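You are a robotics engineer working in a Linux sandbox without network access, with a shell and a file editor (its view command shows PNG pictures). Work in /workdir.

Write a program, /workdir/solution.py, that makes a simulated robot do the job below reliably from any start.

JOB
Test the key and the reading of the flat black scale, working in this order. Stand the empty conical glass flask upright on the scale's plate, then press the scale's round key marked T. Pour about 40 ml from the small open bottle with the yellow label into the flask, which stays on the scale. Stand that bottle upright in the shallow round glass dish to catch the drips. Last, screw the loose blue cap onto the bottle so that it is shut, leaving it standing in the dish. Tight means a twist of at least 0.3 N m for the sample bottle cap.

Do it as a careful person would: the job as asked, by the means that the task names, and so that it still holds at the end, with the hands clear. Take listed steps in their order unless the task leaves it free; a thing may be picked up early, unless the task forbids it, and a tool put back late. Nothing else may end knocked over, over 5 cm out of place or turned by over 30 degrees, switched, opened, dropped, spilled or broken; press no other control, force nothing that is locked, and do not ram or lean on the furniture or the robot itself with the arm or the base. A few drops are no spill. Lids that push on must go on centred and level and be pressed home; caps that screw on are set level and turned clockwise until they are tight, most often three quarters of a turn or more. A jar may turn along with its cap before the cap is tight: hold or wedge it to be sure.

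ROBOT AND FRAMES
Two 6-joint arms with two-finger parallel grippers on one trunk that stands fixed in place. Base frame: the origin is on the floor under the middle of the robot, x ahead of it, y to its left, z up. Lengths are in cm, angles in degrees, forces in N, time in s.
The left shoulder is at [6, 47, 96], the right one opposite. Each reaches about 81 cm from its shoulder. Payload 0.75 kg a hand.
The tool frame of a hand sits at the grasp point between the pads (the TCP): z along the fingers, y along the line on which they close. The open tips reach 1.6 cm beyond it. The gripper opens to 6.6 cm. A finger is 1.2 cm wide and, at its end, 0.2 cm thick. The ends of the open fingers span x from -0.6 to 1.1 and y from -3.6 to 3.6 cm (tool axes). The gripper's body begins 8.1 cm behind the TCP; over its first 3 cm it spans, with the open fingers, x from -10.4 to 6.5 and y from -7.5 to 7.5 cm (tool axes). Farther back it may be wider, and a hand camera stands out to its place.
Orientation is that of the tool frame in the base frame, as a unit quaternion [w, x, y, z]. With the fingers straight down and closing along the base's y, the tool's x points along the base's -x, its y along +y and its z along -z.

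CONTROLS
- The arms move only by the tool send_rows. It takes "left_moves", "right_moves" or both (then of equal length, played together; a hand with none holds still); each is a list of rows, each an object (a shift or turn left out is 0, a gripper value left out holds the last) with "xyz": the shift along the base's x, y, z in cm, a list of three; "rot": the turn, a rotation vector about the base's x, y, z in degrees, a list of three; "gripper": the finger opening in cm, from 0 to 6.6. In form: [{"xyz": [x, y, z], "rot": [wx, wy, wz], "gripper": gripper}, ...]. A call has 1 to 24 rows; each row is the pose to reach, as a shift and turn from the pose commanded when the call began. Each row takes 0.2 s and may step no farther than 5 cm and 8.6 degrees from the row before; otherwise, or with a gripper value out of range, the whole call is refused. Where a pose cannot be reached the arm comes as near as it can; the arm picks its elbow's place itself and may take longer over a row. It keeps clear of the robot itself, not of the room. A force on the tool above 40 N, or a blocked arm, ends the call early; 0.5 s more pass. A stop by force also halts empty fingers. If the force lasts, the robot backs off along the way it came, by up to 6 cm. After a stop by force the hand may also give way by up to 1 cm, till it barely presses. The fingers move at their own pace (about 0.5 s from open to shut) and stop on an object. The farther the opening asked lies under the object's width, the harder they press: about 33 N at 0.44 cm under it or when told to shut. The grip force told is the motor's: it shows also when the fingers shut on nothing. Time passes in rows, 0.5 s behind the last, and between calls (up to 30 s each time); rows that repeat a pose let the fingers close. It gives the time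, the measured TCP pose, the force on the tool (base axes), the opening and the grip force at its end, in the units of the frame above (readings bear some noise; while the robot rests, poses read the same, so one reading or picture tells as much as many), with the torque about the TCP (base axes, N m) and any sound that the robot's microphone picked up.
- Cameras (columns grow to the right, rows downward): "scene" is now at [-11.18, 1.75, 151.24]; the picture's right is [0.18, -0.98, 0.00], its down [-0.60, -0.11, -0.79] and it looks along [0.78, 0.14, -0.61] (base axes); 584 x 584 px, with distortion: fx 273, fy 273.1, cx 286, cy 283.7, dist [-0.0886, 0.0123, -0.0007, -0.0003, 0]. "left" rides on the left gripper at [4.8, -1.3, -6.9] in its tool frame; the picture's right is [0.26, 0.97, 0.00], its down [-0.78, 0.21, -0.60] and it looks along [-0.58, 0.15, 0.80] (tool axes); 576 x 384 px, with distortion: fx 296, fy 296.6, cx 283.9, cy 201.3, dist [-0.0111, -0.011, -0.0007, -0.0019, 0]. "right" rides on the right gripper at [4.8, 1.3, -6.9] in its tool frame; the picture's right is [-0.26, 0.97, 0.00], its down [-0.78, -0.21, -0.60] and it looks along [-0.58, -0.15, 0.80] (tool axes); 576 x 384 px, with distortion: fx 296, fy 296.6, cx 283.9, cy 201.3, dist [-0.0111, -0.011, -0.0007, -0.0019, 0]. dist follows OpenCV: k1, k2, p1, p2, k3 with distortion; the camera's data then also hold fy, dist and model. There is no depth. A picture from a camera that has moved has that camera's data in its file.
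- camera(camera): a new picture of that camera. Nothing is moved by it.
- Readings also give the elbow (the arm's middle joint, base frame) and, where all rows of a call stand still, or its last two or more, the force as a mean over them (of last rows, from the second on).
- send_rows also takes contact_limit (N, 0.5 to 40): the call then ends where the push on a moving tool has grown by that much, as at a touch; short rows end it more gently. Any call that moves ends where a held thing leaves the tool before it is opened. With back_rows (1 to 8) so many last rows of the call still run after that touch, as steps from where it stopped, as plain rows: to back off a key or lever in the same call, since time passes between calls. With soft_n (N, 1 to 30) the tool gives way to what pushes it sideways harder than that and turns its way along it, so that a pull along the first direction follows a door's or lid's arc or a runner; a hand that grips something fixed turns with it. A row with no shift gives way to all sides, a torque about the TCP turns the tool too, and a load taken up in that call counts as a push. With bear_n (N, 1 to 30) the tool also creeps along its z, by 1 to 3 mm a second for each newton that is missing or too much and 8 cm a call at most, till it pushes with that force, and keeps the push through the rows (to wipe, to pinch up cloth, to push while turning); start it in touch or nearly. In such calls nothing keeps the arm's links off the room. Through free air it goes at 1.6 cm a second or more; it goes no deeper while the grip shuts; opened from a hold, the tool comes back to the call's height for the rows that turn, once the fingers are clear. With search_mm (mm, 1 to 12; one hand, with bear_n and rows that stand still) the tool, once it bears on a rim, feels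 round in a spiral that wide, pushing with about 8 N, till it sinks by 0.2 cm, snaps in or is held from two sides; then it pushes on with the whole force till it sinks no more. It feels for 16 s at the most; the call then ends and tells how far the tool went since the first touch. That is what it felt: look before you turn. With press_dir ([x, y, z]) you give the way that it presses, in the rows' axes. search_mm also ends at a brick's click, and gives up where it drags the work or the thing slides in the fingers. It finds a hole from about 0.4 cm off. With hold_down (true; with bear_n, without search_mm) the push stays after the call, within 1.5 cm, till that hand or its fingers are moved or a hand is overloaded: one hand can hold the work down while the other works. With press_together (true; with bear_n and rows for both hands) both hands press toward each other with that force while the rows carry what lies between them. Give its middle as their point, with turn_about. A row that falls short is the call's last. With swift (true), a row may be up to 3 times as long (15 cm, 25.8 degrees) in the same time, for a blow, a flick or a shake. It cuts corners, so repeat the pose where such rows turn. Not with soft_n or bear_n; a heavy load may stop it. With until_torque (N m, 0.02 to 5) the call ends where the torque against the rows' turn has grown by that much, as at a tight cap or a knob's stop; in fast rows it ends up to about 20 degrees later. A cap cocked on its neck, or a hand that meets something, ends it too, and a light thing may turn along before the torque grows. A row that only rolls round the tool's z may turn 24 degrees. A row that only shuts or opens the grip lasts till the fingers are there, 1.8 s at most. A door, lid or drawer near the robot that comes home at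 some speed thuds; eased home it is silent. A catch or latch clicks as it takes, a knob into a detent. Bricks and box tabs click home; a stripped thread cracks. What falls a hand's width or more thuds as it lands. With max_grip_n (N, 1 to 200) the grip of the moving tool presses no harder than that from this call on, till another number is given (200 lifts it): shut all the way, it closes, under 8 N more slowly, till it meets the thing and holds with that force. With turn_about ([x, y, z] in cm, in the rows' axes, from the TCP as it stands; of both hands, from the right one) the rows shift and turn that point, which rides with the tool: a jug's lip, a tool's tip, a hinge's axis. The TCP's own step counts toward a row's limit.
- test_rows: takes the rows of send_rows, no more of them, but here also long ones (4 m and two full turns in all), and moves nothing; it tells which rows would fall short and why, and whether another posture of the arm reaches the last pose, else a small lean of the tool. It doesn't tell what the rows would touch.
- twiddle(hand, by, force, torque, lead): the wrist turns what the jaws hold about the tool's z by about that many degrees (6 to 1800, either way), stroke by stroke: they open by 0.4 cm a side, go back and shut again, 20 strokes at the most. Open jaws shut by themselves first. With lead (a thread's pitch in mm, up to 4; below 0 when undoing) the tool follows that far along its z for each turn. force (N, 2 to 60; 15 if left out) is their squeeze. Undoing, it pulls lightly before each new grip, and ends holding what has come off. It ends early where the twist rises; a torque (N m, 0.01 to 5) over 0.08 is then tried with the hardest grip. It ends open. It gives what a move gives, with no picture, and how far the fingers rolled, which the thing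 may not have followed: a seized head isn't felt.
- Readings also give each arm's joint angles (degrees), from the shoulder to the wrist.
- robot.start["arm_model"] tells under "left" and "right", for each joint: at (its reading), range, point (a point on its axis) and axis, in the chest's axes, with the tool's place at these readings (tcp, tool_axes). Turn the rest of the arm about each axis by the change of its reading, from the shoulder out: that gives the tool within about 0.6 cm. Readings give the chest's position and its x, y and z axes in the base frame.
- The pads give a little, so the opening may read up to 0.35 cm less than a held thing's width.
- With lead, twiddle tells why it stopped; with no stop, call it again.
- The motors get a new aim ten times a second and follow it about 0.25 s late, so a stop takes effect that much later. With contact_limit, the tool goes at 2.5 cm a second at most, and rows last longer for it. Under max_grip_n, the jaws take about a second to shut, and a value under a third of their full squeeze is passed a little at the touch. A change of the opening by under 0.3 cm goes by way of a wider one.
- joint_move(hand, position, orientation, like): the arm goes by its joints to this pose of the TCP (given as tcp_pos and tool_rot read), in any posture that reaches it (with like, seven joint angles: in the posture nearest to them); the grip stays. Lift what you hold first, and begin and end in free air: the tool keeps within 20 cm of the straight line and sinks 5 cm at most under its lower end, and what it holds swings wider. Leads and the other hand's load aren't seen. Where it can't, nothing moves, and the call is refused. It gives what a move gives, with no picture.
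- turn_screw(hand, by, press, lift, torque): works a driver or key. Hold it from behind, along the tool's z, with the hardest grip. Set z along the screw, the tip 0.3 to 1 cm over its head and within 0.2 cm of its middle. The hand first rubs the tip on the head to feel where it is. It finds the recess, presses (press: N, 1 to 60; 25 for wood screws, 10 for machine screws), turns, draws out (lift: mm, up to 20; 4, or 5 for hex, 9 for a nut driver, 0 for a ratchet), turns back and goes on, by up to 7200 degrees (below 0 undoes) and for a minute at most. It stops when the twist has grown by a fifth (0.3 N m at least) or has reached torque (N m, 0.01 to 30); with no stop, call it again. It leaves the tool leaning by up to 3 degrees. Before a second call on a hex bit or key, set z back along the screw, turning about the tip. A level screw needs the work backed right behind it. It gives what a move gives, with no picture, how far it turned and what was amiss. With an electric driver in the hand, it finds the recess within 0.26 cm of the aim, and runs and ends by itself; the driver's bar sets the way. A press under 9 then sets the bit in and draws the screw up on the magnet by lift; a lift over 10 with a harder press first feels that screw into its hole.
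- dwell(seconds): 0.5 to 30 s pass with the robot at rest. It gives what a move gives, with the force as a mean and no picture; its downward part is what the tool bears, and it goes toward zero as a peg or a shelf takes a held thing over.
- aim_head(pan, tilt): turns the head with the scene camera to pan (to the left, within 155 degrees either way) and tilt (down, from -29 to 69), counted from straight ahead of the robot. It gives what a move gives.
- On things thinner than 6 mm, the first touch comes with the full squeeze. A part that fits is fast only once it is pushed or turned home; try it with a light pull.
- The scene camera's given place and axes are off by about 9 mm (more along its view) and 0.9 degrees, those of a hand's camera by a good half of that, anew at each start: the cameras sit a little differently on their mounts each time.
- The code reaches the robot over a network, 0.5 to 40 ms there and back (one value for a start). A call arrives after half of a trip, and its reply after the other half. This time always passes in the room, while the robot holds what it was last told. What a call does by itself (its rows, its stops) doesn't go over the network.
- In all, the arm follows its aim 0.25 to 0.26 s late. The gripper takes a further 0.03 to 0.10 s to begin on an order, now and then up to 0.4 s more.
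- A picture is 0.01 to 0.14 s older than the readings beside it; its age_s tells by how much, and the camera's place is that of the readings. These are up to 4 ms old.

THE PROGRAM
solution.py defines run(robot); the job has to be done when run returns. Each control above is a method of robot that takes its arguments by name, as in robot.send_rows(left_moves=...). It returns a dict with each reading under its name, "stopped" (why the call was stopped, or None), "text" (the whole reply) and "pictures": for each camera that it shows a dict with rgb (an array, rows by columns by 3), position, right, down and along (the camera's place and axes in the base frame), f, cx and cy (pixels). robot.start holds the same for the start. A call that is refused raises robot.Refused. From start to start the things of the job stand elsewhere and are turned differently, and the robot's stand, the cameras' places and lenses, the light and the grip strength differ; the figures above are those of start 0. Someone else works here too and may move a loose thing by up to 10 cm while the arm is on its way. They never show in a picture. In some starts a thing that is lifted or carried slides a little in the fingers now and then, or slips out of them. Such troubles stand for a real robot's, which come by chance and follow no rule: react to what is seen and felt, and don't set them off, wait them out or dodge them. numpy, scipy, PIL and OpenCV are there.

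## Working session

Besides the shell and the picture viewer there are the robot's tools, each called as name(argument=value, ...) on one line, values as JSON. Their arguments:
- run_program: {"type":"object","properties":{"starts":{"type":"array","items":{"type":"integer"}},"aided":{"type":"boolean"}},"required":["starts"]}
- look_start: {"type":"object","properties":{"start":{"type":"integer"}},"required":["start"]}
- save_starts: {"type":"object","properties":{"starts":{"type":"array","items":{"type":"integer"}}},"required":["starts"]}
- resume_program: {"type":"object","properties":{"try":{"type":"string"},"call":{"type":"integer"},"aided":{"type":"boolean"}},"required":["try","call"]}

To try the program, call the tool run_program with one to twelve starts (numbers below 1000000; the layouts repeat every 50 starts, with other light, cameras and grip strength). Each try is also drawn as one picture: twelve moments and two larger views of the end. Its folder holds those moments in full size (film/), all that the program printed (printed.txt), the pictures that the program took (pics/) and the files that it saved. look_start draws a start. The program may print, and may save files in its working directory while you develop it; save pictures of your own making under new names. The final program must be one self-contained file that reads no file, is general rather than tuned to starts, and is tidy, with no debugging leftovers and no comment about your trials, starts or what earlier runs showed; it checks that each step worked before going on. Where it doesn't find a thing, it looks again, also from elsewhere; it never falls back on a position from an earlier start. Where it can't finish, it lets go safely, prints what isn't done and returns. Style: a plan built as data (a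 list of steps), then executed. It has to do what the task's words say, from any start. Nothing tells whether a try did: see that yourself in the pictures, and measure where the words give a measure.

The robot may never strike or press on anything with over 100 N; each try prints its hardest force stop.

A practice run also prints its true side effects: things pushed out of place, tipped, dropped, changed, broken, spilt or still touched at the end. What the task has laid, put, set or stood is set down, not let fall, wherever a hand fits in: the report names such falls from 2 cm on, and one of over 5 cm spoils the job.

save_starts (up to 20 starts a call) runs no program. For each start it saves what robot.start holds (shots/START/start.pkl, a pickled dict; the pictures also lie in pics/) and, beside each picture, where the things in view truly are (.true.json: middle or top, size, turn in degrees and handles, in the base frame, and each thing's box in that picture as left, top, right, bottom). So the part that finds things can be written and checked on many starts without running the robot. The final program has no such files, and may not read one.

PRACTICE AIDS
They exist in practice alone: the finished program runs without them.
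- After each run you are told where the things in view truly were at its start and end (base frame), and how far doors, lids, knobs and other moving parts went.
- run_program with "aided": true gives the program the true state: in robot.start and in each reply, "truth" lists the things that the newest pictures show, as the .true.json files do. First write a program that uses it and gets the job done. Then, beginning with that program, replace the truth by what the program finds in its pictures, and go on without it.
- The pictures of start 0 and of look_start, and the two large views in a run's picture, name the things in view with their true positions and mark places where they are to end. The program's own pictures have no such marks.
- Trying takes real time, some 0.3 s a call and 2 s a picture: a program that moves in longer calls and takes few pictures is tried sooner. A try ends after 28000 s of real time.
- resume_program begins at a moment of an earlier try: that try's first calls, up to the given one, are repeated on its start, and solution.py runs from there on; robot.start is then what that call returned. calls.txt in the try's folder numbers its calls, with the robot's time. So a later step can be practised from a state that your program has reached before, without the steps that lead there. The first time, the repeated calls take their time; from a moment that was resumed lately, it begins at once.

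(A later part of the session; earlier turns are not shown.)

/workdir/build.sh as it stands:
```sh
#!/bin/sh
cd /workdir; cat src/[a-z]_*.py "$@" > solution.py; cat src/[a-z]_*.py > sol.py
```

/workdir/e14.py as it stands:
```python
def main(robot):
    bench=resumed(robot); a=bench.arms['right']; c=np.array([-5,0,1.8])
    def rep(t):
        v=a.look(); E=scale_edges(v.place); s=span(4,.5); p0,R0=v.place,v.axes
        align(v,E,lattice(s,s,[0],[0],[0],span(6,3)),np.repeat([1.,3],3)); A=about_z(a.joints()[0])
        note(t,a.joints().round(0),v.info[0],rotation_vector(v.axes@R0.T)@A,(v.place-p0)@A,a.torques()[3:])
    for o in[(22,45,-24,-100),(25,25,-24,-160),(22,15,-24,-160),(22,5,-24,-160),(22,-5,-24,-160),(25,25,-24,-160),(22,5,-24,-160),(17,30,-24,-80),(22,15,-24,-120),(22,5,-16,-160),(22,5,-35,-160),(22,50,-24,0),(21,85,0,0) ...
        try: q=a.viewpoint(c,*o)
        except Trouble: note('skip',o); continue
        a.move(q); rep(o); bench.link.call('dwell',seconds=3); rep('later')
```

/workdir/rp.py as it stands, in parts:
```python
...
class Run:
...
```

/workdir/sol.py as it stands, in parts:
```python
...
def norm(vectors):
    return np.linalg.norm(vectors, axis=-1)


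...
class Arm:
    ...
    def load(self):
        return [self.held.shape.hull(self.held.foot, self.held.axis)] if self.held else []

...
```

```bash
cd /workdir && cat src/f_skills.py src/g_steps.py; cat devtail.py; cat res.py
```

```text
# ---------------------------------------------------------------- handling

PAD = np.array([0.2, 0.0, 0.6])  # the middle between the pads, in the tool frame
TIP = np.array([0.3, 0.0, 1.6])
TRAVEL_HEIGHT = 22.0
HOOD_POST, HOOD_FLOOR = np.array([1.5, 41.0]), 14.0  # corner of the post, front of the things in the hood
DISH_FLOOR = 0.4
# Pitch and yaw of the hand, and the height at which it grips, in the order of preference.
GRASPS = {
    FLASK: list(product((38, 50), (0, -25), (12.0,))),
    BOTTLE: [(30, 0, 3.0), (35, 0, 3.2), (40, 0, 3.2)],
    CAP: list(product((90, 80, 70, 60), (0, 30, -30, 60, -60, 90, -90), (1.45,))),
}
WIDTHS = {FLASK: (2.6, 4.6), BOTTLE: (5.0, 5.9), CAP: (4.6, 5.4)}


def around(foot, reach):
    return foot + lattice(span(reach, 0.5), span(reach, 0.5), [0])


class Bench:
    """The two arms and the things on the table, with the skills that the steps share."""

    def __init__(self, robot):
        self.link = Link(robot)
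        self.arms = {}
        self.feet = {}

    def room(self, points, but=()):
        """The least distance from the points to the furniture and the things."""
        scale = np.maximum((abs(points[:, :2]) - SCALE_HALF).max(1), points[:, 2] - SCALE_TOP)
        hood = np.maximum(HOOD_FLOOR - points[:, 0], points[:, 2] - TRAVEL_HEIGHT)
        things = [shape.gaps(foot, points) for shape, foot in self.feet.items() if shape not in but]
        return np.min([scale, hood, (HOOD_POST - points[:, :2]).max(1), *things])

    def roomiest(self, arm, make, options, but=(), enough=2.0):
        """The first option whose postures leave enough room, or else the one that leaves the most."""
        rated = []
        for option in options:
            try:
                rated.append((min(enough, *(self.room(arm.body(q), but) for q in make(*option))), option))
            except Trouble:
                continue
            if rated[-1][0] == enough:
                break
        room, option = max(rated, key=lambda entry: entry[0], default=(0, None))
        note("room", arm.hand, option, room)
        if room < 0.3:
            raise Trouble(f"the {arm.hand} hand has no room or no reach there")
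        return option

    def go(self, arm, goal, but=(), **options):
        """Move to a posture, over the top of the things if the straight way is too tight."""
        start = arm.joints()
        rooms = [self.room(arm.body(q), but) for q in np.linspace(start, goal, 16)]
        if min(rooms) < min(2.5, rooms[0], rooms[-1]) - 0.3:
            note("detour", np.array(rooms))
            for q in (start, goal):
                arm.move(arm.raised(q, TRAVEL_HEIGHT))
        arm.move(goal, **options)

    def look_at(self, arm, shape, foot):
        """A picture of the place from close by."""
        target = foot + shape.height / 2 * UP
        height = foot[2] + shape.height + (9 if arm.held else 6)
        pitches = (60, 45) if arm.holds(BOTTLE) else (75, 60, 45)
        options = [(pitch, height + rise, roll) for rise in (0, 5, 10) for pitch in pitches for roll in (0, 30)]
        self.go(arm, arm.viewpoint(target, *self.roomiest(arm, lambda *o: [arm.viewpoint(target, *o)], options)))
        return arm.look()

    def sweep(self, arm):
        """Pictures of the arm's half of the table."""
        for y in (14, 23, 32):
            self.go(arm, arm.viewpoint(np.array([-7, y * arm.side, 0]), 60 if arm.held else 85, TRAVEL_HEIGHT))
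            yield arm.look()

    def spot(self, arm, shape, views):
        """Where the thing seems to be in pictures from afar, or None."""
        ys = np.arange(-10 if shape is CAP else 8, 45, 0.5) * arm.side
        foot, score = locate(shape, views, lattice(np.arange(TABLE_FRONT, TABLE_BACK, 0.5), ys, [0]))
        return foot if score > 0.2 else None

    def guesses(self, arm, shape):
        yield self.feet.get(shape)
        for view in self.sweep(arm):
            yield self.spot(arm, shape, [view])

    def find(self, arm, shape):
        """Look at a thing from close by; if it is not where it was, search for it. Gives the view."""
        for guess in self.guesses(arm, shape):
            for _ in range(0 if guess is None else 3):
                view = self.look_at(arm, shape, guess)
                foot, score = locate(shape, [view], around(guess, 12))
                if norm(foot - guess) < 2 and score > 0.33:
                    self.feet[shape] = foot
                    return view
                if norm(foot - guess) < 2 or score < 0.2:
                    break
                guess = foot
        raise Trouble(f"the {shape.name} is not to be seen")

    @staticmethod
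    def approach(arm, foot, pitch, yaw, height):
        """Postures along the fingers' line, the last of which has them round the thing."""
        return [arm.posture(foot + height * UP, pitch, 0, PAD + back * UP, yaw) for back in (8, 4, 0)]

    def take(self, arm, shape, grasps):
        """Find a standing thing and close the fingers on it."""
        arm.grip(OPEN)
        above = self.find(arm, shape)
        foot = self.feet[shape]
        grasp = self.roomiest(arm, lambda *o: self.approach(arm, foot, *o), grasps, [shape])
        self.go(arm, self.approach(arm, foot, *grasp)[0])
        seen, score = locate(shape, [arm.look()], around(foot, 3))
        if score < 0.2 or norm(seen - foot) > 1.2:
            raise Trouble(f"the {shape.name} is no longer where it was seen")
        arm.move(self.approach(arm, foot, *grasp)[-1], 0.6, exact=True)
        if not WIDTHS[shape][0] < arm.grip(0) < WIDTHS[shape][1]:
            raise Trouble(f"the fingers did not close on the {shape.name}")
        tcp, tool = arm.pose()
        arm.held = Load(shape, (foot - tcp) @ tool * [1, 0, 1], unit(tool[2] * [1, 0, 1]))

    def pick(self, arm, shape):
        if not arm.holds(shape):
            self.take(arm, shape, GRASPS[shape])
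            arm.move(arm.shifted(3.5 * UP), 0.5)

    def set_down(self, arm, foot, yaw=0.0):
        """Lower the held thing till it stands."""
        arm.move(arm.upright(foot + 1.9 * UP, yaw), 0.5, exact=True)
        for depth in (0.6, 1.2, 1.8):
            goal = arm.upright(foot - depth * UP, yaw)
            arm.move(goal, 0.4)
            note("down", depth, arm.pose()[0] - arm.pose(goal)[0], arm.torques())
            if arm.pose()[0][2] - arm.pose(goal)[0][2] > 0.4:
                return
        raise Trouble(f"the {arm.held.shape.name} met nothing to stand on")

    def release(self, arm):
        """Open the fingers and draw them back from what they held."""
        if arm.held:
            self.feet[arm.held.shape] = arm.load_pose()[0]
        arm.held = None
        arm.glide(arm.joints())
        arm.grip(OPEN)
        arm.move(arm.shifted(-8 * arm.pose()[1][:, 2]), 0.6)

# ---------------------------------------------------------------- steps

SCALE_VIEWS = [(85, 21, 0), (75, 21, 80), (75, 21, -80), (55, 22, -60), (15, 25, -150), (58, 21, 0)]


def calibrate(bench, hand):
    """Learn from pictures of its fingers and of the scale how an arm truly stands."""
    frame = find_bench(bench.link.view("scene"))
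    if frame is None:
        raise Trouble("the scale is not to be seen")
    arm = bench.arms[hand] = Arm(bench.link, hand, *frame)
    shots = []
    for pitch, height, roll in SCALE_VIEWS:
        arm.move(arm.viewpoint(np.array([-5, 0, SCALE_TOP]), pitch, height, -arm.side * roll))
        shots.append((arm.joints(), bench.link.view(hand)))
    fingers = copy(shots[0][1])
    fingers.grey = np.sort([view.grey for _, view in shots], 0)[-2:].mean(0)
    fingers.place, fingers.axes = arm.mount
    shifts = span(1.4, 0.2)
    arm.learn(None, fingers, align(fingers, finger_edges(float(arm.read("opening"))),
                                   lattice(shifts, shifts, shifts, [0], [0], [0]), np.repeat([0.5, 0.4], 3)))
    for rough in (True, False):
        for index, (q, view) in enumerate(shots):
            view = arm.placed(view, q)
            shifts = span(rough * (4 if len(arm.sightings) > 1 else 7), 0.5)
            guesses = lattice(shifts, shifts, [0], [0], [0], span(6 * rough, 3))
            leeway = np.repeat([2.0, 4.0] if rough else [0.4, 0.8], 3)
            arm.learn(q, view, align(view, scale_edges(view.place), guesses, leeway))
    if len(arm.sightings) < 5:
        raise Trouble(f"the {hand} camera does not show the scale clearly")


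def survey(bench, hand, shapes):
    arm = bench.arms[hand]
    views = list(bench.sweep(arm))
    for shape in shapes:
        foot = bench.spot(arm, shape, views)
        if foot is None:
            bench.find(arm, shape)
        else:
            bench.feet[shape] = foot


def stand_flask(bench):
    left, right = bench.arms["left"], bench.arms["right"]
    bench.pick(left, FLASK)
    spot = PAN - np.clip(norm(level(PAN - right.model[:3])) - 68, 0, 3.4) * right.outward(PAN)
    bench.go(left, left.upright(spot + 1.8 * UP), [FLASK], speed=0.6)
    bench.set_down(left, spot)
    bench.release(left)
    bench.feet[FLASK] = spot
    bench.find(left, FLASK)


def watch(bench):
    left = bench.arms["left"]
    bench.go(left, left.viewpoint(DISPLAY, 70, 20))
    return left.look()


def press_key(bench):
    right = bench.arms["right"]
    watch(bench)
    bench.find(right, FLASK)
    right.grip(0)

    def over_key(pitch, roll, heights=(6, 3, 0)):
        return [right.posture(KEY + height * UP, pitch, roll, TIP) for height in heights]

    lean = bench.roomiest(right, lambda *lean: over_key(*lean, (7, 4, 2)),
                          product((65, 75, 55, 45), (0, 45, -45, 90, -90)))
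    for q in over_key(*lean, (7, 1)):
        bench.go(right, q, exact=True)
    for q in over_key(*lean, np.arange(0, -2.5, -0.4)):
        reply = right.glide(q, 0.5)
        note("key", right.pose()[0] + right.pose()[1] @ TIP - KEY)
        if "click" in reply.get("heard", ""):
            break
    right.move(over_key(*lean, (7,))[0])
    right.move(right.raised(right.joints(), TRAVEL_HEIGHT))
    watch(bench)


def lip_of(foot, axis):
    return foot + BOTTLE.height * axis + 1.85 * unit(axis * axis[2] - UP)


def pouring(arm, mouth, tilt, start, joints):
    """The posture that tilts the bottle with its lip over the mouth, changing only the given joints."""
    def misfit(angles):
        q = start.copy()
        q[joints] = angles
        foot, axis = arm.load_pose(q)
        aim = mouth + np.interp(tilt, [60, 70, 81], [LIP + 0.8, LIP + 0.3, LIP]) * UP - BACK * unit(level(axis))
        return np.r_[lip_of(foot, axis) - aim, tilt_of(axis) - tilt, 0.01 * (q - start)[[1, 2, 4]].sum(),
                     0.02 * min(0, q[2] - 40)]

    q = start.copy()
    q[joints] = least_squares(misfit, start[joints]).x
    return q

LIP, BACK = 1.2, 0.3

def pour(bench):
    right = bench.arms["right"]
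    bench.pick(right, BOTTLE)
    right.look(True)
    mouth = bench.feet[FLASK] + FLASK.height * UP
    ready = pouring(right, mouth, 74, right.posture(mouth, 15, -75, stretch=54), [0, 1, 2, 4, 5])
    aside = ready + [-7, 0, 0, 0, 0, 30]
    right.move(right.raised(right.joints(), 15), 0.6)
    right.move(aside, 0.6, exact=True)
    right.look(True)

    def tip(tilt, speed):
        right.move(pouring(right, mouth, tilt, right.joints(), [0, 4, 5]), speed)
        right.look(True)
        note("tip", tilt)

    right.move(pouring(right, mouth, 62, right.joints(), [0, 4, 5]) - [3, 0, 0, 0, 0, 0], 0.5)
    tip(63, 0.3)
    tip(66, 0.3)
    for tilt in (76, 81):
        tip(tilt, 0.5)
        for _ in range(3):
            bench.arms["left"].look()
            bench.link.call("dwell", seconds=0.7)
    tip(64, 1)
    right.move(aside, 0.6)
    bench.arms["left"].look()


def stand_bottle(bench):
    right = bench.arms["right"]
    bench.feet.pop(BOTTLE)
    bench.find(right, DISH)
    spot = at_height(bench.feet[DISH], DISH_FLOOR)
    bench.go(right, right.upright(spot + 3.5 * UP), speed=0.6)
    right.look(True)
    bench.set_down(right, spot)
    bench.release(right)
    bench.feet[BOTTLE] = spot
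    bench.find(right, BOTTLE)


def lay_cap(bench):
    right = bench.arms["right"]
    bench.pick(right, CAP)
    bench.feet.pop(CAP)
    bench.find(right, BOTTLE)
    spot = bench.feet[BOTTLE] + 7.9 * UP
    bench.go(right, right.upright(spot + 4 * UP), speed=0.6)
    right.look(True)
    right.move(right.upright(spot + 2.2 * UP), 0.5, exact=True)
    right.look(True)
    bench.set_down(right, spot)
    right.look(True)
    bench.release(right)
    bench.feet[CAP] = spot
    bench.find(right, CAP)


def run(robot):
    bench = Bench(robot)
    for step, *arguments in [(calibrate, "right"), (survey, "right", (BOTTLE, DISH, CAP)), (calibrate, "left"),
                             (survey, "left", (FLASK,)), (stand_flask,), (press_key,), (pour,), (stand_bottle,), (lay_cap,)]:
        note("STEP", step.__name__, bench=bench)
        step(bench, *arguments)


# ---- DEV HARNESS
import pickle, traceback, sys
np.set_printoptions(precision=2,suppress=True,linewidth=200)
LOG=[]; TH={}; ARMS={}; NOTES=[]; STATE={}; BRIEF=[]
def _tag(): return '/'.join(f.name for f in traceback.extract_stack()[:-1] if f.filename.endswith('solution.py') and f.name[0] not in '_<' and f.name not in('run','main','view','look','send','glide','advance','call','attempt','note','move','carry_out'))
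def _plain(b): return dict(feet={s.name:f.copy() for s,f in b.feet.items()},extra={k:v for k,v in vars(b).items() if k not in('link','arms','feet','left','right')},arms={h:{**{k:v for k,v in vars(a).items() if k not in('link','sightings','held')},'held':a.held and (a.held.shape.name,a.held.foot,a.held.axis)} for h,a in ARMS.items()})
def note(*a,bench=None):
    st=LOG[-1]['state'] if LOG else {}
    s=' '.join('%.2f'%x if isinstance(x,float) else str(x) for x in a)
    if a[0]=='tip' and B_ in TH:
        f,ax=ARMS['right'].load_pose(); u=unit(level(ax)); d=lip_of(T(B_)-4.675*ax,ax)-T(F_)-7.25*UP; s+=' tilt %.1f true %s along %.2f side %.2f up %.2f'%(tilt_of(ax),TH[B_]['tilt'],d@u,np.cross(u,d)[2],d[2])
    NOTES.append('%d %.0fs %s'%(len(LOG),st.get('clock',0),s))
_call=Link.call
def _logged(self,control,**k):
    try: r=_call(self,control,**k)
    except Trouble as e: note('REFUSED',_tag(),e); raise
    for t in r.get('truth',[]):
        n=t['name']
        if n in NAME.values() and n in TH and norm(np.subtract(t['centre'],TH[n]['centre']))>1.5 and not any(a.held and NAME[a.held.shape.name]==n for a in ARMS.values()): note('  moved',n,np.subtract(t['centre'],TH[n]['centre']),t['tilt'])
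        TH[n]=t
    tag=_tag(); rr=r
    if control!='camera': rr={a:b for a,b in r.items() if a!='pictures'}
    LOG.append(dict(name=control,args=k,r=rr,state={a:b for a,b in self.readings.items() if a not in('pictures','truth','text')},tag=tag,models={h:a.model.copy() for h,a in ARMS.items()},bench=_plain(STATE['b']) if STATE else None))
    if r['stopped']: note('STOPPED',tag,r['stopped'][:150])
    for a in r:
        if 'reach' in a or 'short' in a or "can't" in a or 'itself' in a: note('EXTRA',tag,a[:130],str(r[a])[:160])
    if 'heard' in r: note('HEARD',tag,r['heard'])
    if control=='camera' and k['camera'] in ARMS:
        a=ARMS[k['camera']]
        if a.held and NAME[a.held.shape.name] in [t['name'] for t in r.get('truth',[])]:
            f,ax=a.load_pose(); n=NAME[a.held.shape.name]; note('  held',a.held.shape.name,'err',f+ax*a.held.shape.height/2-T(n),'tilt',float(tilt_of(ax)),TH[n]['tilt'],'op',a.read('opening'))
    return r
Link.call=_logged
_init=Arm.__init__
def _arm(self,*a): _init(self,*a); ARMS[self.hand]=self
Arm.__init__=_arm
_binit=Bench.__init__
def _bench(self,*a): _binit(self,*a); STATE['b']=self
Bench.__init__=_bench
F_,B_,D_,C_='conical flask','sample bottle','glass dish','sample bottle cap'
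NAME=dict(flask=F_,bottle=B_,dish=D_,cap=C_)
def T(n): return np.array(TH[n]['centre'])-TH['bench scale pan']['top']+PAN
_locate=locate
def locate(shape,views,places):
    f,s=_locate(shape,views,places); n=NAME[shape.name]
    note('  loc',_tag()[:-7],shape.name,f,float(s),*(('err',f+shape.height/2*UP-T(n)) if n in TH else ())); return f,s
_move=Arm.move
def _mv(self,goal,speed=1.0,exact=False):
    n=len(LOG); r=_move(self,goal,speed,exact)
    if exact: note('  exact',_tag(),len(LOG)-n,self.pose()[0]-self.pose(goal)[0])
    return r
Arm.move=_mv
_run=globals().get('run')
def run(robot):
    for t in robot.start.get('truth',[]): TH[t['name']]=t
    try: globals().get('main',_run)(robot)
    except Exception as e: note('CRASH',traceback.format_exc()[-700:]); print(NOTES[-1][-300:])
    finally:
        pickle.dump(robot.start,open('start.pkl','wb')); pickle.dump(LOG,open('log.pkl','wb')); open('notes.txt','w').write('\n'.join(NOTES)+'\n')
import sys,pickle,base64,glob
from rp import *
r=Run(sys.argv[1]); n=int(sys.argv[2]); off=sum(1 for _ in open(f'runs/{sys.argv[1]}/calls.txt') if _[0].isdigit())-len(r.log); e=r.log[n-off-1]; b=r.log[min(n-off,len(r.log)-1)]['bench']
open('state.py','w').write('''
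import base64
def resumed(robot):
    st,b,th=pickle.loads(base64.b64decode(%r))
    for k,v in th.items(): TH.setdefault(k,v)
    bench=Bench(robot); SH={s.name:s for s in(FLASK,BOTTLE,DISH,CAP)}
    if 'clock' not in robot.start: bench.link.readings=st
    bench.feet={SH[k]:v for k,v in b['feet'].items()}; vars(bench).update(b['extra'])
    for h,d in b['arms'].items():
        a=Arm.__new__(Arm); vars(a).update(d); a.link=bench.link; a.held=a.held and Load(SH[a.held[0]],*a.held[1:]); ARMS[h]=bench.arms[h]=a
    return bench
'''%base64.b64encode(pickle.dumps((e['state'],b,e['th']))))
print(off,e['name'],e['tag'])
```

View /workdir/start0/pics/000_scene.png

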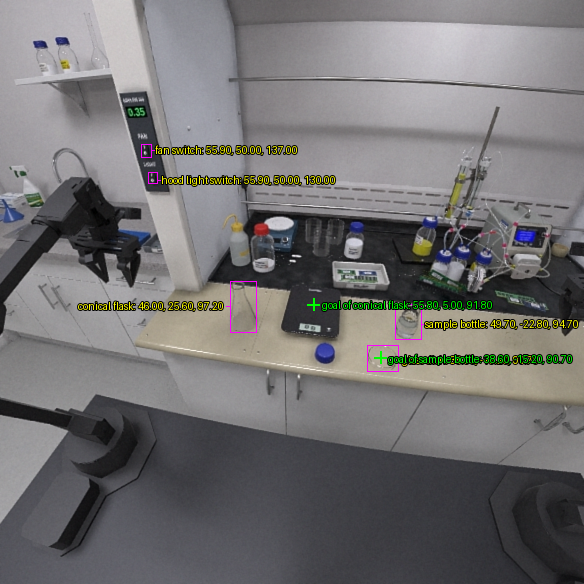

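```bash
cd /workdir && cat rp.py sh.py; ls; ls runs | tail -30; cat shots/0/pics/*scene*.true.json | head -80
```

```text
"""replay helpers"""
from dev import *
import sol,time,sys,os
F_,B_,D_,C_='conical flask','sample bottle','glass dish','sample bottle cap'
SH={s.name:s for s in(sol.FLASK,sol.BOTTLE,sol.DISH,sol.CAP)}; NAME=dict(flask=F_,bottle=B_,dish=D_,cap=C_); UP=sol.UP
class Fake:
    class Refused(Exception): pass
    def camera(s,camera): return s.cur
class Run:
    def __init__(s,name):
        d=glob.glob(f'runs/{name}')[0]; s.name=name; s.log=pickle.load(open(d+'/log.pkl','rb')); s.rb=Fake(); s.rb.start=pickle.load(open(d+'/start.pkl','rb'))
        s.link=sol.Link(s.rb); th={t['name']:t for t in s.rb.start.get('truth',[])}
        s.bench=sol.find_bench(sol.View(s.rb.start['pictures']['scene'])) or (np.zeros(3),0)
        s.arm={h:sol.Arm(s.link,h,*s.bench) for h in('left','right')}
        for i,e in enumerate(s.log):
            th=dict(th); th.update({t['name']:t for t in e['r'].get('truth',[])}); e['th']=th; e['i']=i+1
        if th: s.O=np.array(th['bench scale pan']['top'])-sol.PAN
    def shots(s,h='',tag=''): return [e for e in s.log if e['name']=='camera' and e['args']['camera']!='scene' and h in e['args']['camera'] and tag in e['tag']+'$']
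    def at(s,e,logged=True):
        s.link.readings=e['state']; s.rb.cur=e['r']
        for h,m in e['models'].items():
            if logged: s.arm[h].model=m
            x=e.get('bench') and e['bench']['arms'][h]['held']; s.arm[h].held=sol.Load(SH[x[0]],*x[1:]) if x else None
    def view(s,e,logged=True,at_load=False): s.at(e,logged); return s.arm[e['args']['camera']].look(at_load)
    def T(s,e,n): return np.array(e['th'][n]['centre'])-s.O
    def foot(s,e,S): return s.T(e,NAME[S.name])-S.height/2*UP
def runs(p): return sorted((os.path.basename(d) for d in glob.glob(f'runs/{p}')),key=lambda n:(n[:3],int(n.split('start')[1])))
def label(im,t): cv2.putText(im,str(t),(5,15),0,.5,(255,0,0),1); return im
import sys
from dev import *
# sh.py run cols scale [cam] [idx...]
L=pickle.load(open(glob.glob(f'runs/{sys.argv[1]}/log.pkl')[0],'rb')); k=float(sys.argv[3])
E=[e for e in L if e['name']=='camera' and (len(sys.argv)<5 or e['args']['camera'][0] in sys.argv[4])]
idx=eval(f'np.r_[{sys.argv[5]}]') if len(sys.argv)>5 else range(len(E)); ims=[]
for i in idx:
    if i>=len(E): break
    e=E[i]; im=cv2.resize(e['r']['pictures'][e['args']['camera']]['rgb'],None,fx=k,fy=k,interpolation=cv2.INTER_AREA if k<1 else cv2.INTER_CUBIC)
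    cv2.putText(im,f"{i} {e.get('tag','')}",(5,15),0,.5,(255,0,0),1); ims.append(im)
grid(ims,int(sys.argv[2])); print(len(E))
build.sh
dev.py
devtail.py
e1.py
e10.py
e11.py
e12.py
e13.py
e14.py
e2.py
e3.py
e4.py
e5.py
e6.py
e7.py
e8.py
e9.py
errfit.py
g1.py
g2.py
kin.py
kin2.py
lag.py
m.py
mont.py
pics
pose_fit.py
res.py
rp.py
runs
sh.py
shots
sol.py
solution.py
src
start0
state.py
t1.py
t10.py
t11.py
t12.py
t13.py
t14.py
t15.py
t16.py
t17.py
t18.py
t19.py
t2.py
t20.py
t3.py
t4.py
t5.py
t6.py
t7.py
t8.py
t9.py
tab.py
v
011_start0
011_start4
012_start4
013_start4
014_start4
015_start4
016_start4
017_start4
018_start12
019_start12
020_start0
020_start1
020_start12
020_start13
020_start21
020_start26
020_start27
020_start33
020_start35
020_start37
021_start21
021_start37
021_start4
022_start1
022_start12
022_start21
022_start26
023_start21
024_start21
025_start21
{"time_s": 0.0, "things": [{"name": "conical flask", "centre": [46.0, 25.6, 97.2], "size": [8.4, 8.4, 14.5], "yaw": 119.0, "tilt": 0, "foot_top_z": [90.0, 104.5], "box": [230, 281, 256, 332]}, {"name": "bench scale pan", "top": [55.8, 5.0, 91.8], "size": [14.6, 14.0], "yaw": -90.0}, {"name": "sample bottle", "centre": [49.7, -22.8, 94.7], "size": [5.6, 5.6, 9.4], "yaw": 91.0, "tilt": 0, "foot_top_z": [90.0, 99.3], "box": [395, 304, 421, 339]}, {"name": "glass dish", "centre": [38.6, -15.2, 90.7], "size": [7.6, 7.6, 1.5], "yaw": -75.0, "tilt": 0, "foot_top_z": [90.0, 91.5], "box": [367, 345, 398, 371]}, {"name": "hood light switch", "centre": [55.9, 50.0, 130.0], "moves": "turns", "axis": [0.0, 1.0, 0.0], "pivot": [56.1, 50.0, 130.0], "now": 14.0, "shut_open": [-14.0, 14.0], "box": [148, 172, 157, 183]}, {"name": "fan switch", "centre": [55.9, 50.0, 137.0], "moves": "turns", "axis": [0.0, 1.0, 0.0], "pivot": [56.1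, 50.0, 137.0], "now": 14.0, "shut_open": [-14.0, 14.0], "box": [141, 144, 151, 157]}]}
```

```bash
cd /workdir && cat tab.py; cat dev.py | head -40; ./build.sh devtail.py state.py e14.py; python3 - <<'E'
from rp import *
r=Run('021_start4')
e=r.log[-1]; print(e['models'])
print(r.arm['left'].shoulder)
E
```

```text
import json,glob,pickle
for s in range(40):
    th={}
    for c in ['scene','left','right']:
        for t in json.load(open(f'shots/{s}/pics/000_{c}.true.json'))['things']:
            th[t['name']]=t
    d=pickle.load(open(f'shots/{s}/start.pkl','rb'))
    def g(n):
        t=th.get(n)
        if not t: return '   -   '
        return str(t.get('centre',t.get('top')))+str(t.get('yaw',''))
    print(s,'F',g('conical flask'),'P',g('bench scale pan'),'T',g('bench scale tare button'),'B',g('sample bottle'),'D',g('glass dish'),'C',g('sample bottle cap'),'sw',g('fan switch'),d['head pan, tilt'],d['pictures']['scene']['position'],[k for k in th if k not in('conical flask','bench scale pan','bench scale tare button','sample bottle','glass dish','sample bottle cap','fan switch','hood light switch')])
import pickle,json,glob,cv2,numpy as np
from scipy.spatial.transform import Rotation as Rot
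from scipy.optimize import least_squares
np.set_printoptions(precision=2,suppress=True,linewidth=200)
def quat(q): return Rot.from_quat([q[1],q[2],q[3],q[0]]).as_matrix()
def rv(v): return Rot.from_rotvec(v,degrees=True).as_matrix()
def vr(R): return Rot.from_matrix(R).as_rotvec(degrees=True)
class Cam:
    def __init__(s,p):
        s.rgb=np.asarray(p['rgb']); s.p=np.array(p['position'],float)
        s.R=Rot.from_matrix(np.c_[p['right'],p['down'],p['along']]).as_matrix()
        s.f=np.array([p['f'],p['fy']]); s.c=np.array([p['cx'],p['cy']]); s.d=np.array(p['dist'],float)
    def proj(s,X,p=None,R=None):
        q=(np.asarray(X,float)-(s.p if p is None else p))@(s.R if R is None else R)
        x,y=q[...,0]/q[...,2],q[...,1]/q[...,2]; r2=np.minimum(x*x+y*y,3); k1,k2,p1,p2,_=s.d
        g=1+k1*r2+k2*r2*r2
        return np.stack([x*g+2*p1*x*y+p2*(r2+2*x*x),y*g+p1*(r2+2*y*y)+2*p2*x*y],-1)*s.f+s.c
    def ray(s,uv):
        K=np.array([[s.f[0],0,s.c[0]],[0,s.f[1],s.c[1]],[0,0,1]])
        n=cv2.undistortPoints(np.array(uv,float).reshape(-1,1,2),K,s.d).reshape(-1,2)
        return np.c_[n,np.ones(len(n))]@s.R.T
    def onz(s,uv,z):
        r=s.ray(uv); return s.p+r*((z-s.p[2])/r[:,2:3])
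    def top(s,x0,x1,y0,y1,z,res):
        xs=np.arange(x1,x0,-res); ys=np.arange(y1,y0,-res)
        X=np.stack(np.broadcast_arrays(xs[:,None],ys[None],z),-1)
        uv=s.proj(X).astype(np.float32)
        return cv2.remap(s.rgb,uv[...,0],uv[...,1],cv2.INTER_CUBIC)
def circ(c,r,z,n=60):
    a=np.linspace(0,2*np.pi,n); return np.c_[c[0]+r*np.cos(a),c[1]+r*np.sin(a),np.full(n,z)]
def draw(im,uv,k=1,col=(255,0,0)):
    uv=np.clip(uv,-2000,2000)
    cv2.polylines(im,[np.round(((uv+.5)*k-.5)*16).astype(np.int32)],False,col,1,cv2.LINE_AA,4)
def dots(im,uv,k=1,col=(255,0,0),r=1):
    for p in np.clip(uv,-2000,2000).reshape(-1,2): cv2.circle(im,tuple(int(v) for v in np.round(((p+.5)*k-.5)*16)),int(16*r),col,-1,cv2.LINE_AA,4)
def big(im,k): return cv2.resize(im,None,fx=k,fy=k,interpolation=cv2.INTER_CUBIC)
def grid(ims,cols,f='v/m.png'):
    H=max(i.shape[0] for i in ims); W=max(i.shape[1] for i in ims)
    ims=[cv2.copyMakeBorder(np.ascontiguousarray(i if i.ndim==3 else np.dstack([i]*3)),0,H-i.shape[0],0,W-i.shape[1],0) for i in ims]
    while len(ims)%cols: ims.append(ims[0]*0)
{'right': array([-43.47, -46.74,   6.05,   0.43,   0.39,  -0.47,  -2.  ,  -0.17,  -0.69,  -0.62,  -0.56,   0.76,   0.3 ,  -0.17,   0.09]), 'left': array([-42.91,  46.92,   5.95,  -1.12,  -0.05,   0.  ,   2.77,  -0.22,   0.85,  -0.52,  -0.04,   0.67,  -0.17,  -0.09,   0.08])}
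[ 6. 47. 96.]
```

```bash
cd /workdir && cat > lay.py <<'E'
import json,numpy as np
def layout(s):
    th={}
    for c in ['scene','left','right']:
        for t in json.load(open(f'shots/{s}/pics/000_{c}.true.json'))['things']: th[t['name']]=t
    O=np.array(th['bench scale pan']['top'])-[1.8,0,1.8]
    g=lambda n:(np.array(th[n]['centre'])-O)*[1,1,0] if n in th else None
    return dict(O=O,flask=g('conical flask'),bottle=g('sample bottle'),dish=g('glass dish'),L=np.array([6,47,96])-O,R=np.array([6,-47,96])-O)
E
python3 - <<'E'
from lay import *
np.set_printoptions(precision=1,suppress=True)
X=np.stack(np.meshgrid(np.arange(-16.5,5,.5),np.arange(-45,10,.5)),-1).reshape(-1,2)
def gap(p): return np.linalg.norm(np.maximum(abs(p)-[11,8.5],0),axis=-1)
n=np.linalg.norm
for s in range(40):
    l=layout(s); d=l['dish'][:2]; out=''
    for LM,RM in((75,53),(77.5,55)):
        ok=(gap(X)>5)&(n(X-l['L'][:2],axis=1)<LM)&(n(X-l['R'][:2],axis=1)<RM)
        if not ok.any(): out+=' none'; continue
        Y=X[ok]; b=Y[n(Y-d,axis=1).argmin()]
        out+=f' | {b} {n(b-d):.0f} gap {gap(np.linspace(d,b,30)).min():.1f} R{n(b-l["R"][:2]):.0f}'
    print(s,d,'L%.0f R%.0f'%(n(d-l['L'][:2]),n(d-l['R'][:2])),out)
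E
```

```text
0 [-15.4 -20.2] L70 R46  | [-15.5 -20. ] 0 gap 12.3 R46 | [-15.5 -20. ] 0 gap 12.3 R46
1 [-13.4 -16.6] L79 R36  | [-15.  -12.5] 4 gap 5.7 R37 | [-14.5 -15. ] 2 gap 7.4 R36
2 [-16.9 -20.5] L70 R44  | [-16.5 -20.5] 0 gap 13.2 R45 | [-16.5 -20.5] 0 gap 13.2 R45
3 [-15.4 -30.1] L76 R31  | [-15.5 -29.5] 1 gap 21.5 R32 | [-15.5 -30. ] 0 gap 22.0 R31
4 [-12.3 -20.3] L74 R41  | [-12.5 -20.5] 0 gap 11.9 R40 | [-12.5 -20.5] 0 gap 11.9 R40
5 [ -8.3 -17.9] L65 R52  | [ -8.5 -18. ] 0 gap 9.4 R52 | [ -8.5 -18. ] 0 gap 9.4 R52
6 [-12.7 -31.3] L75 R40  | [-12.5 -31.5] 0 gap 22.9 R40 | [-12.5 -31.5] 0 gap 22.9 R40
7 [-16.4 -15.3] L63 R45  | [-16.5 -15.5] 0 gap 8.7 R45 | [-16.5 -15.5] 0 gap 8.7 R45
8 [-13.3 -15.9] L68 R40  | [-13.5 -16. ] 0 gap 7.7 R40 | [-13.5 -16. ] 0 gap 7.7 R40
9 [-11.9 -25.2] L79 R38  | [-12.5 -21.5] 4 gap 13.1 R40 | [-12. -24.] 1 gap 15.5 R39
10 [-14.5 -19.4] L66 R40  | [-14.5 -19.5] 0 gap 11.4 R40 | [-14.5 -19.5] 0 gap 11.4 R40
11 [-16.9 -23.7] L71 R38  | [-16.5 -23.5] 0 gap 16.0 R39 | [-16.5 -23.5] 0 gap 16.0 R39
12 [-12.2 -27.6] L85 R45  | [-16.5 -18.5] 10 gap 11.4 R46 | [-16. -21.] 8 gap 13.5 R45
13 [ -4.5 -26.2] L83 R44  | [ -7.5 -19. ] 8 gap 10.5 R45 | [ -7.  -21.5] 5 gap 13.0 R44
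14 [-12.5 -17.9] L72 R42  | [-12.5 -18. ] 0 gap 9.5 R42 | [-12.5 -18. ] 0 gap 9.5 R42
15 [-11.3 -22.7] L81 R48  | [-14. -17.] 6 gap 9.0 R49 | [-13.5 -19.5] 4 gap 11.3 R48
16 [ -7.4 -23.4] L86 R45  | [-12.5 -14. ] 11 gap 5.7 R45 | [-11. -16.] 8 gap 7.5 R45
17 [-15.2 -28.7] L70 R36  | [-15.  -28.5] 0 gap 20.4 R37 | [-15.  -28.5] 0 gap 20.4 R37
18 [-15.7 -15.1] L61 R43  | [-15.5 -15. ] 0 gap 7.9 R43 | [-15.5 -15. ] 0 gap 7.9 R43
19 [ -8.5 -29.8] L91 R41  | [-15.5 -15.5] 16 gap 8.3 R42 | [-15. -18.] 13 gap 10.3 R41
20 [-10.6 -19.5] L72 R50  | [-10.5 -19.5] 0 gap 11.0 R50 | [-10.5 -19.5] 0 gap 11.0 R50
21 [-14.8 -23.5] L79 R30  | [-15.5 -19.5] 4 gap 11.9 R32 | [-15. -22.] 2 gap 14.1 R30
22 [-10.4 -30.5] L82 R43  | [-13.5 -24.5] 7 gap 16.2 R44 | [-12.  -26.5] 4 gap 18.0 R44
23 [-17.1 -19.5] L65 R39  | [-16.5 -19.5] 1 gap 12.3 R39 | [-16.5 -19.5] 1 gap 12.3 R39
24 [ -9.8 -32.4] L80 R34  | [-11.5 -28. ] 5 gap 19.5 R36 | [-11.  -30.5] 2 gap 22.0 R35
25 [-11.4 -18.2] L75 R36  | [-11.5 -18. ] 0 gap 9.5 R36 | [-11.5 -18. ] 0 gap 9.5 R36
26 [ -8.4 -15.1] L60 R51  | [ -8.5 -15. ] 0 gap 6.5 R51 | [ -8.5 -15. ] 0 gap 6.5 R51
27 [  1.  -26.3] L84 R55  | [ -6. -20.] 9 gap 11.5 R53 | [ -3. -21.] 7 gap 12.5 R55
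28 [-17.9 -21.8] L67 R36  | [-16.5 -22. ] 1 gap 14.6 R37 | [-16.5 -22. ] 1 gap 14.6 R37
29 [-10.5 -31.8] L81 R38  | [-12.5 -26.5] 6 gap 18.1 R40 | [-12. -29.] 3 gap 20.5 R39
30 [ -7.9 -22.2] L80 R36  | [-10.  -17.5] 5 gap 9.0 R37 | [ -9.5 -20. ] 3 gap 11.5 R36
31 [-16.8 -29.3] L78 R39  | [-16.5 -26. ] 3 gap 18.3 R41 | [-16.5 -28.5] 1 gap 20.7 R39
32 [-14.9 -19.4] L70 R46  | [-15.  -19.5] 0 gap 11.6 R46 | [-15.  -19.5] 0 gap 11.6 R46
33 [ -6.1 -23.7] L69 R46  | [ -6.  -23.5] 0 gap 15.0 R46 | [ -6.  -23.5] 0 gap 15.0 R46
34 [ -5.8 -31.6] L87 R40  | [-11.5 -21. ] 12 gap 12.5 R41 | [-10. -23.] 10 gap 14.5 R41
35 [ -7.1 -25.9] L90 R38  | [-15.  -12.5] 16 gap 5.7 R37 | [-12. -14.] 13 gap 5.6 R39
36 [ -8.5 -20.1] L74 R51  | [ -8.5 -20. ] 0 gap 11.5 R51 | [ -8.5 -20. ] 0 gap 11.5 R51
37 [-11.9 -24.6] L81 R54  | [-16. -20.] 6 gap 12.5 R53 | [-14.5 -22. ] 4 gap 13.9 R53
38 [-18.1 -26.9] L78 R32  | [-16.5 -23. ] 4 gap 15.5 R36 | [-16.5 -25.5] 2 gap 17.9 R34
39 [ -0.5 -28.2] L82 R49  | [ -4. -22.] 7 gap 13.5 R49 | [ -2.5 -24. ] 5 gap 15.5 R49
```

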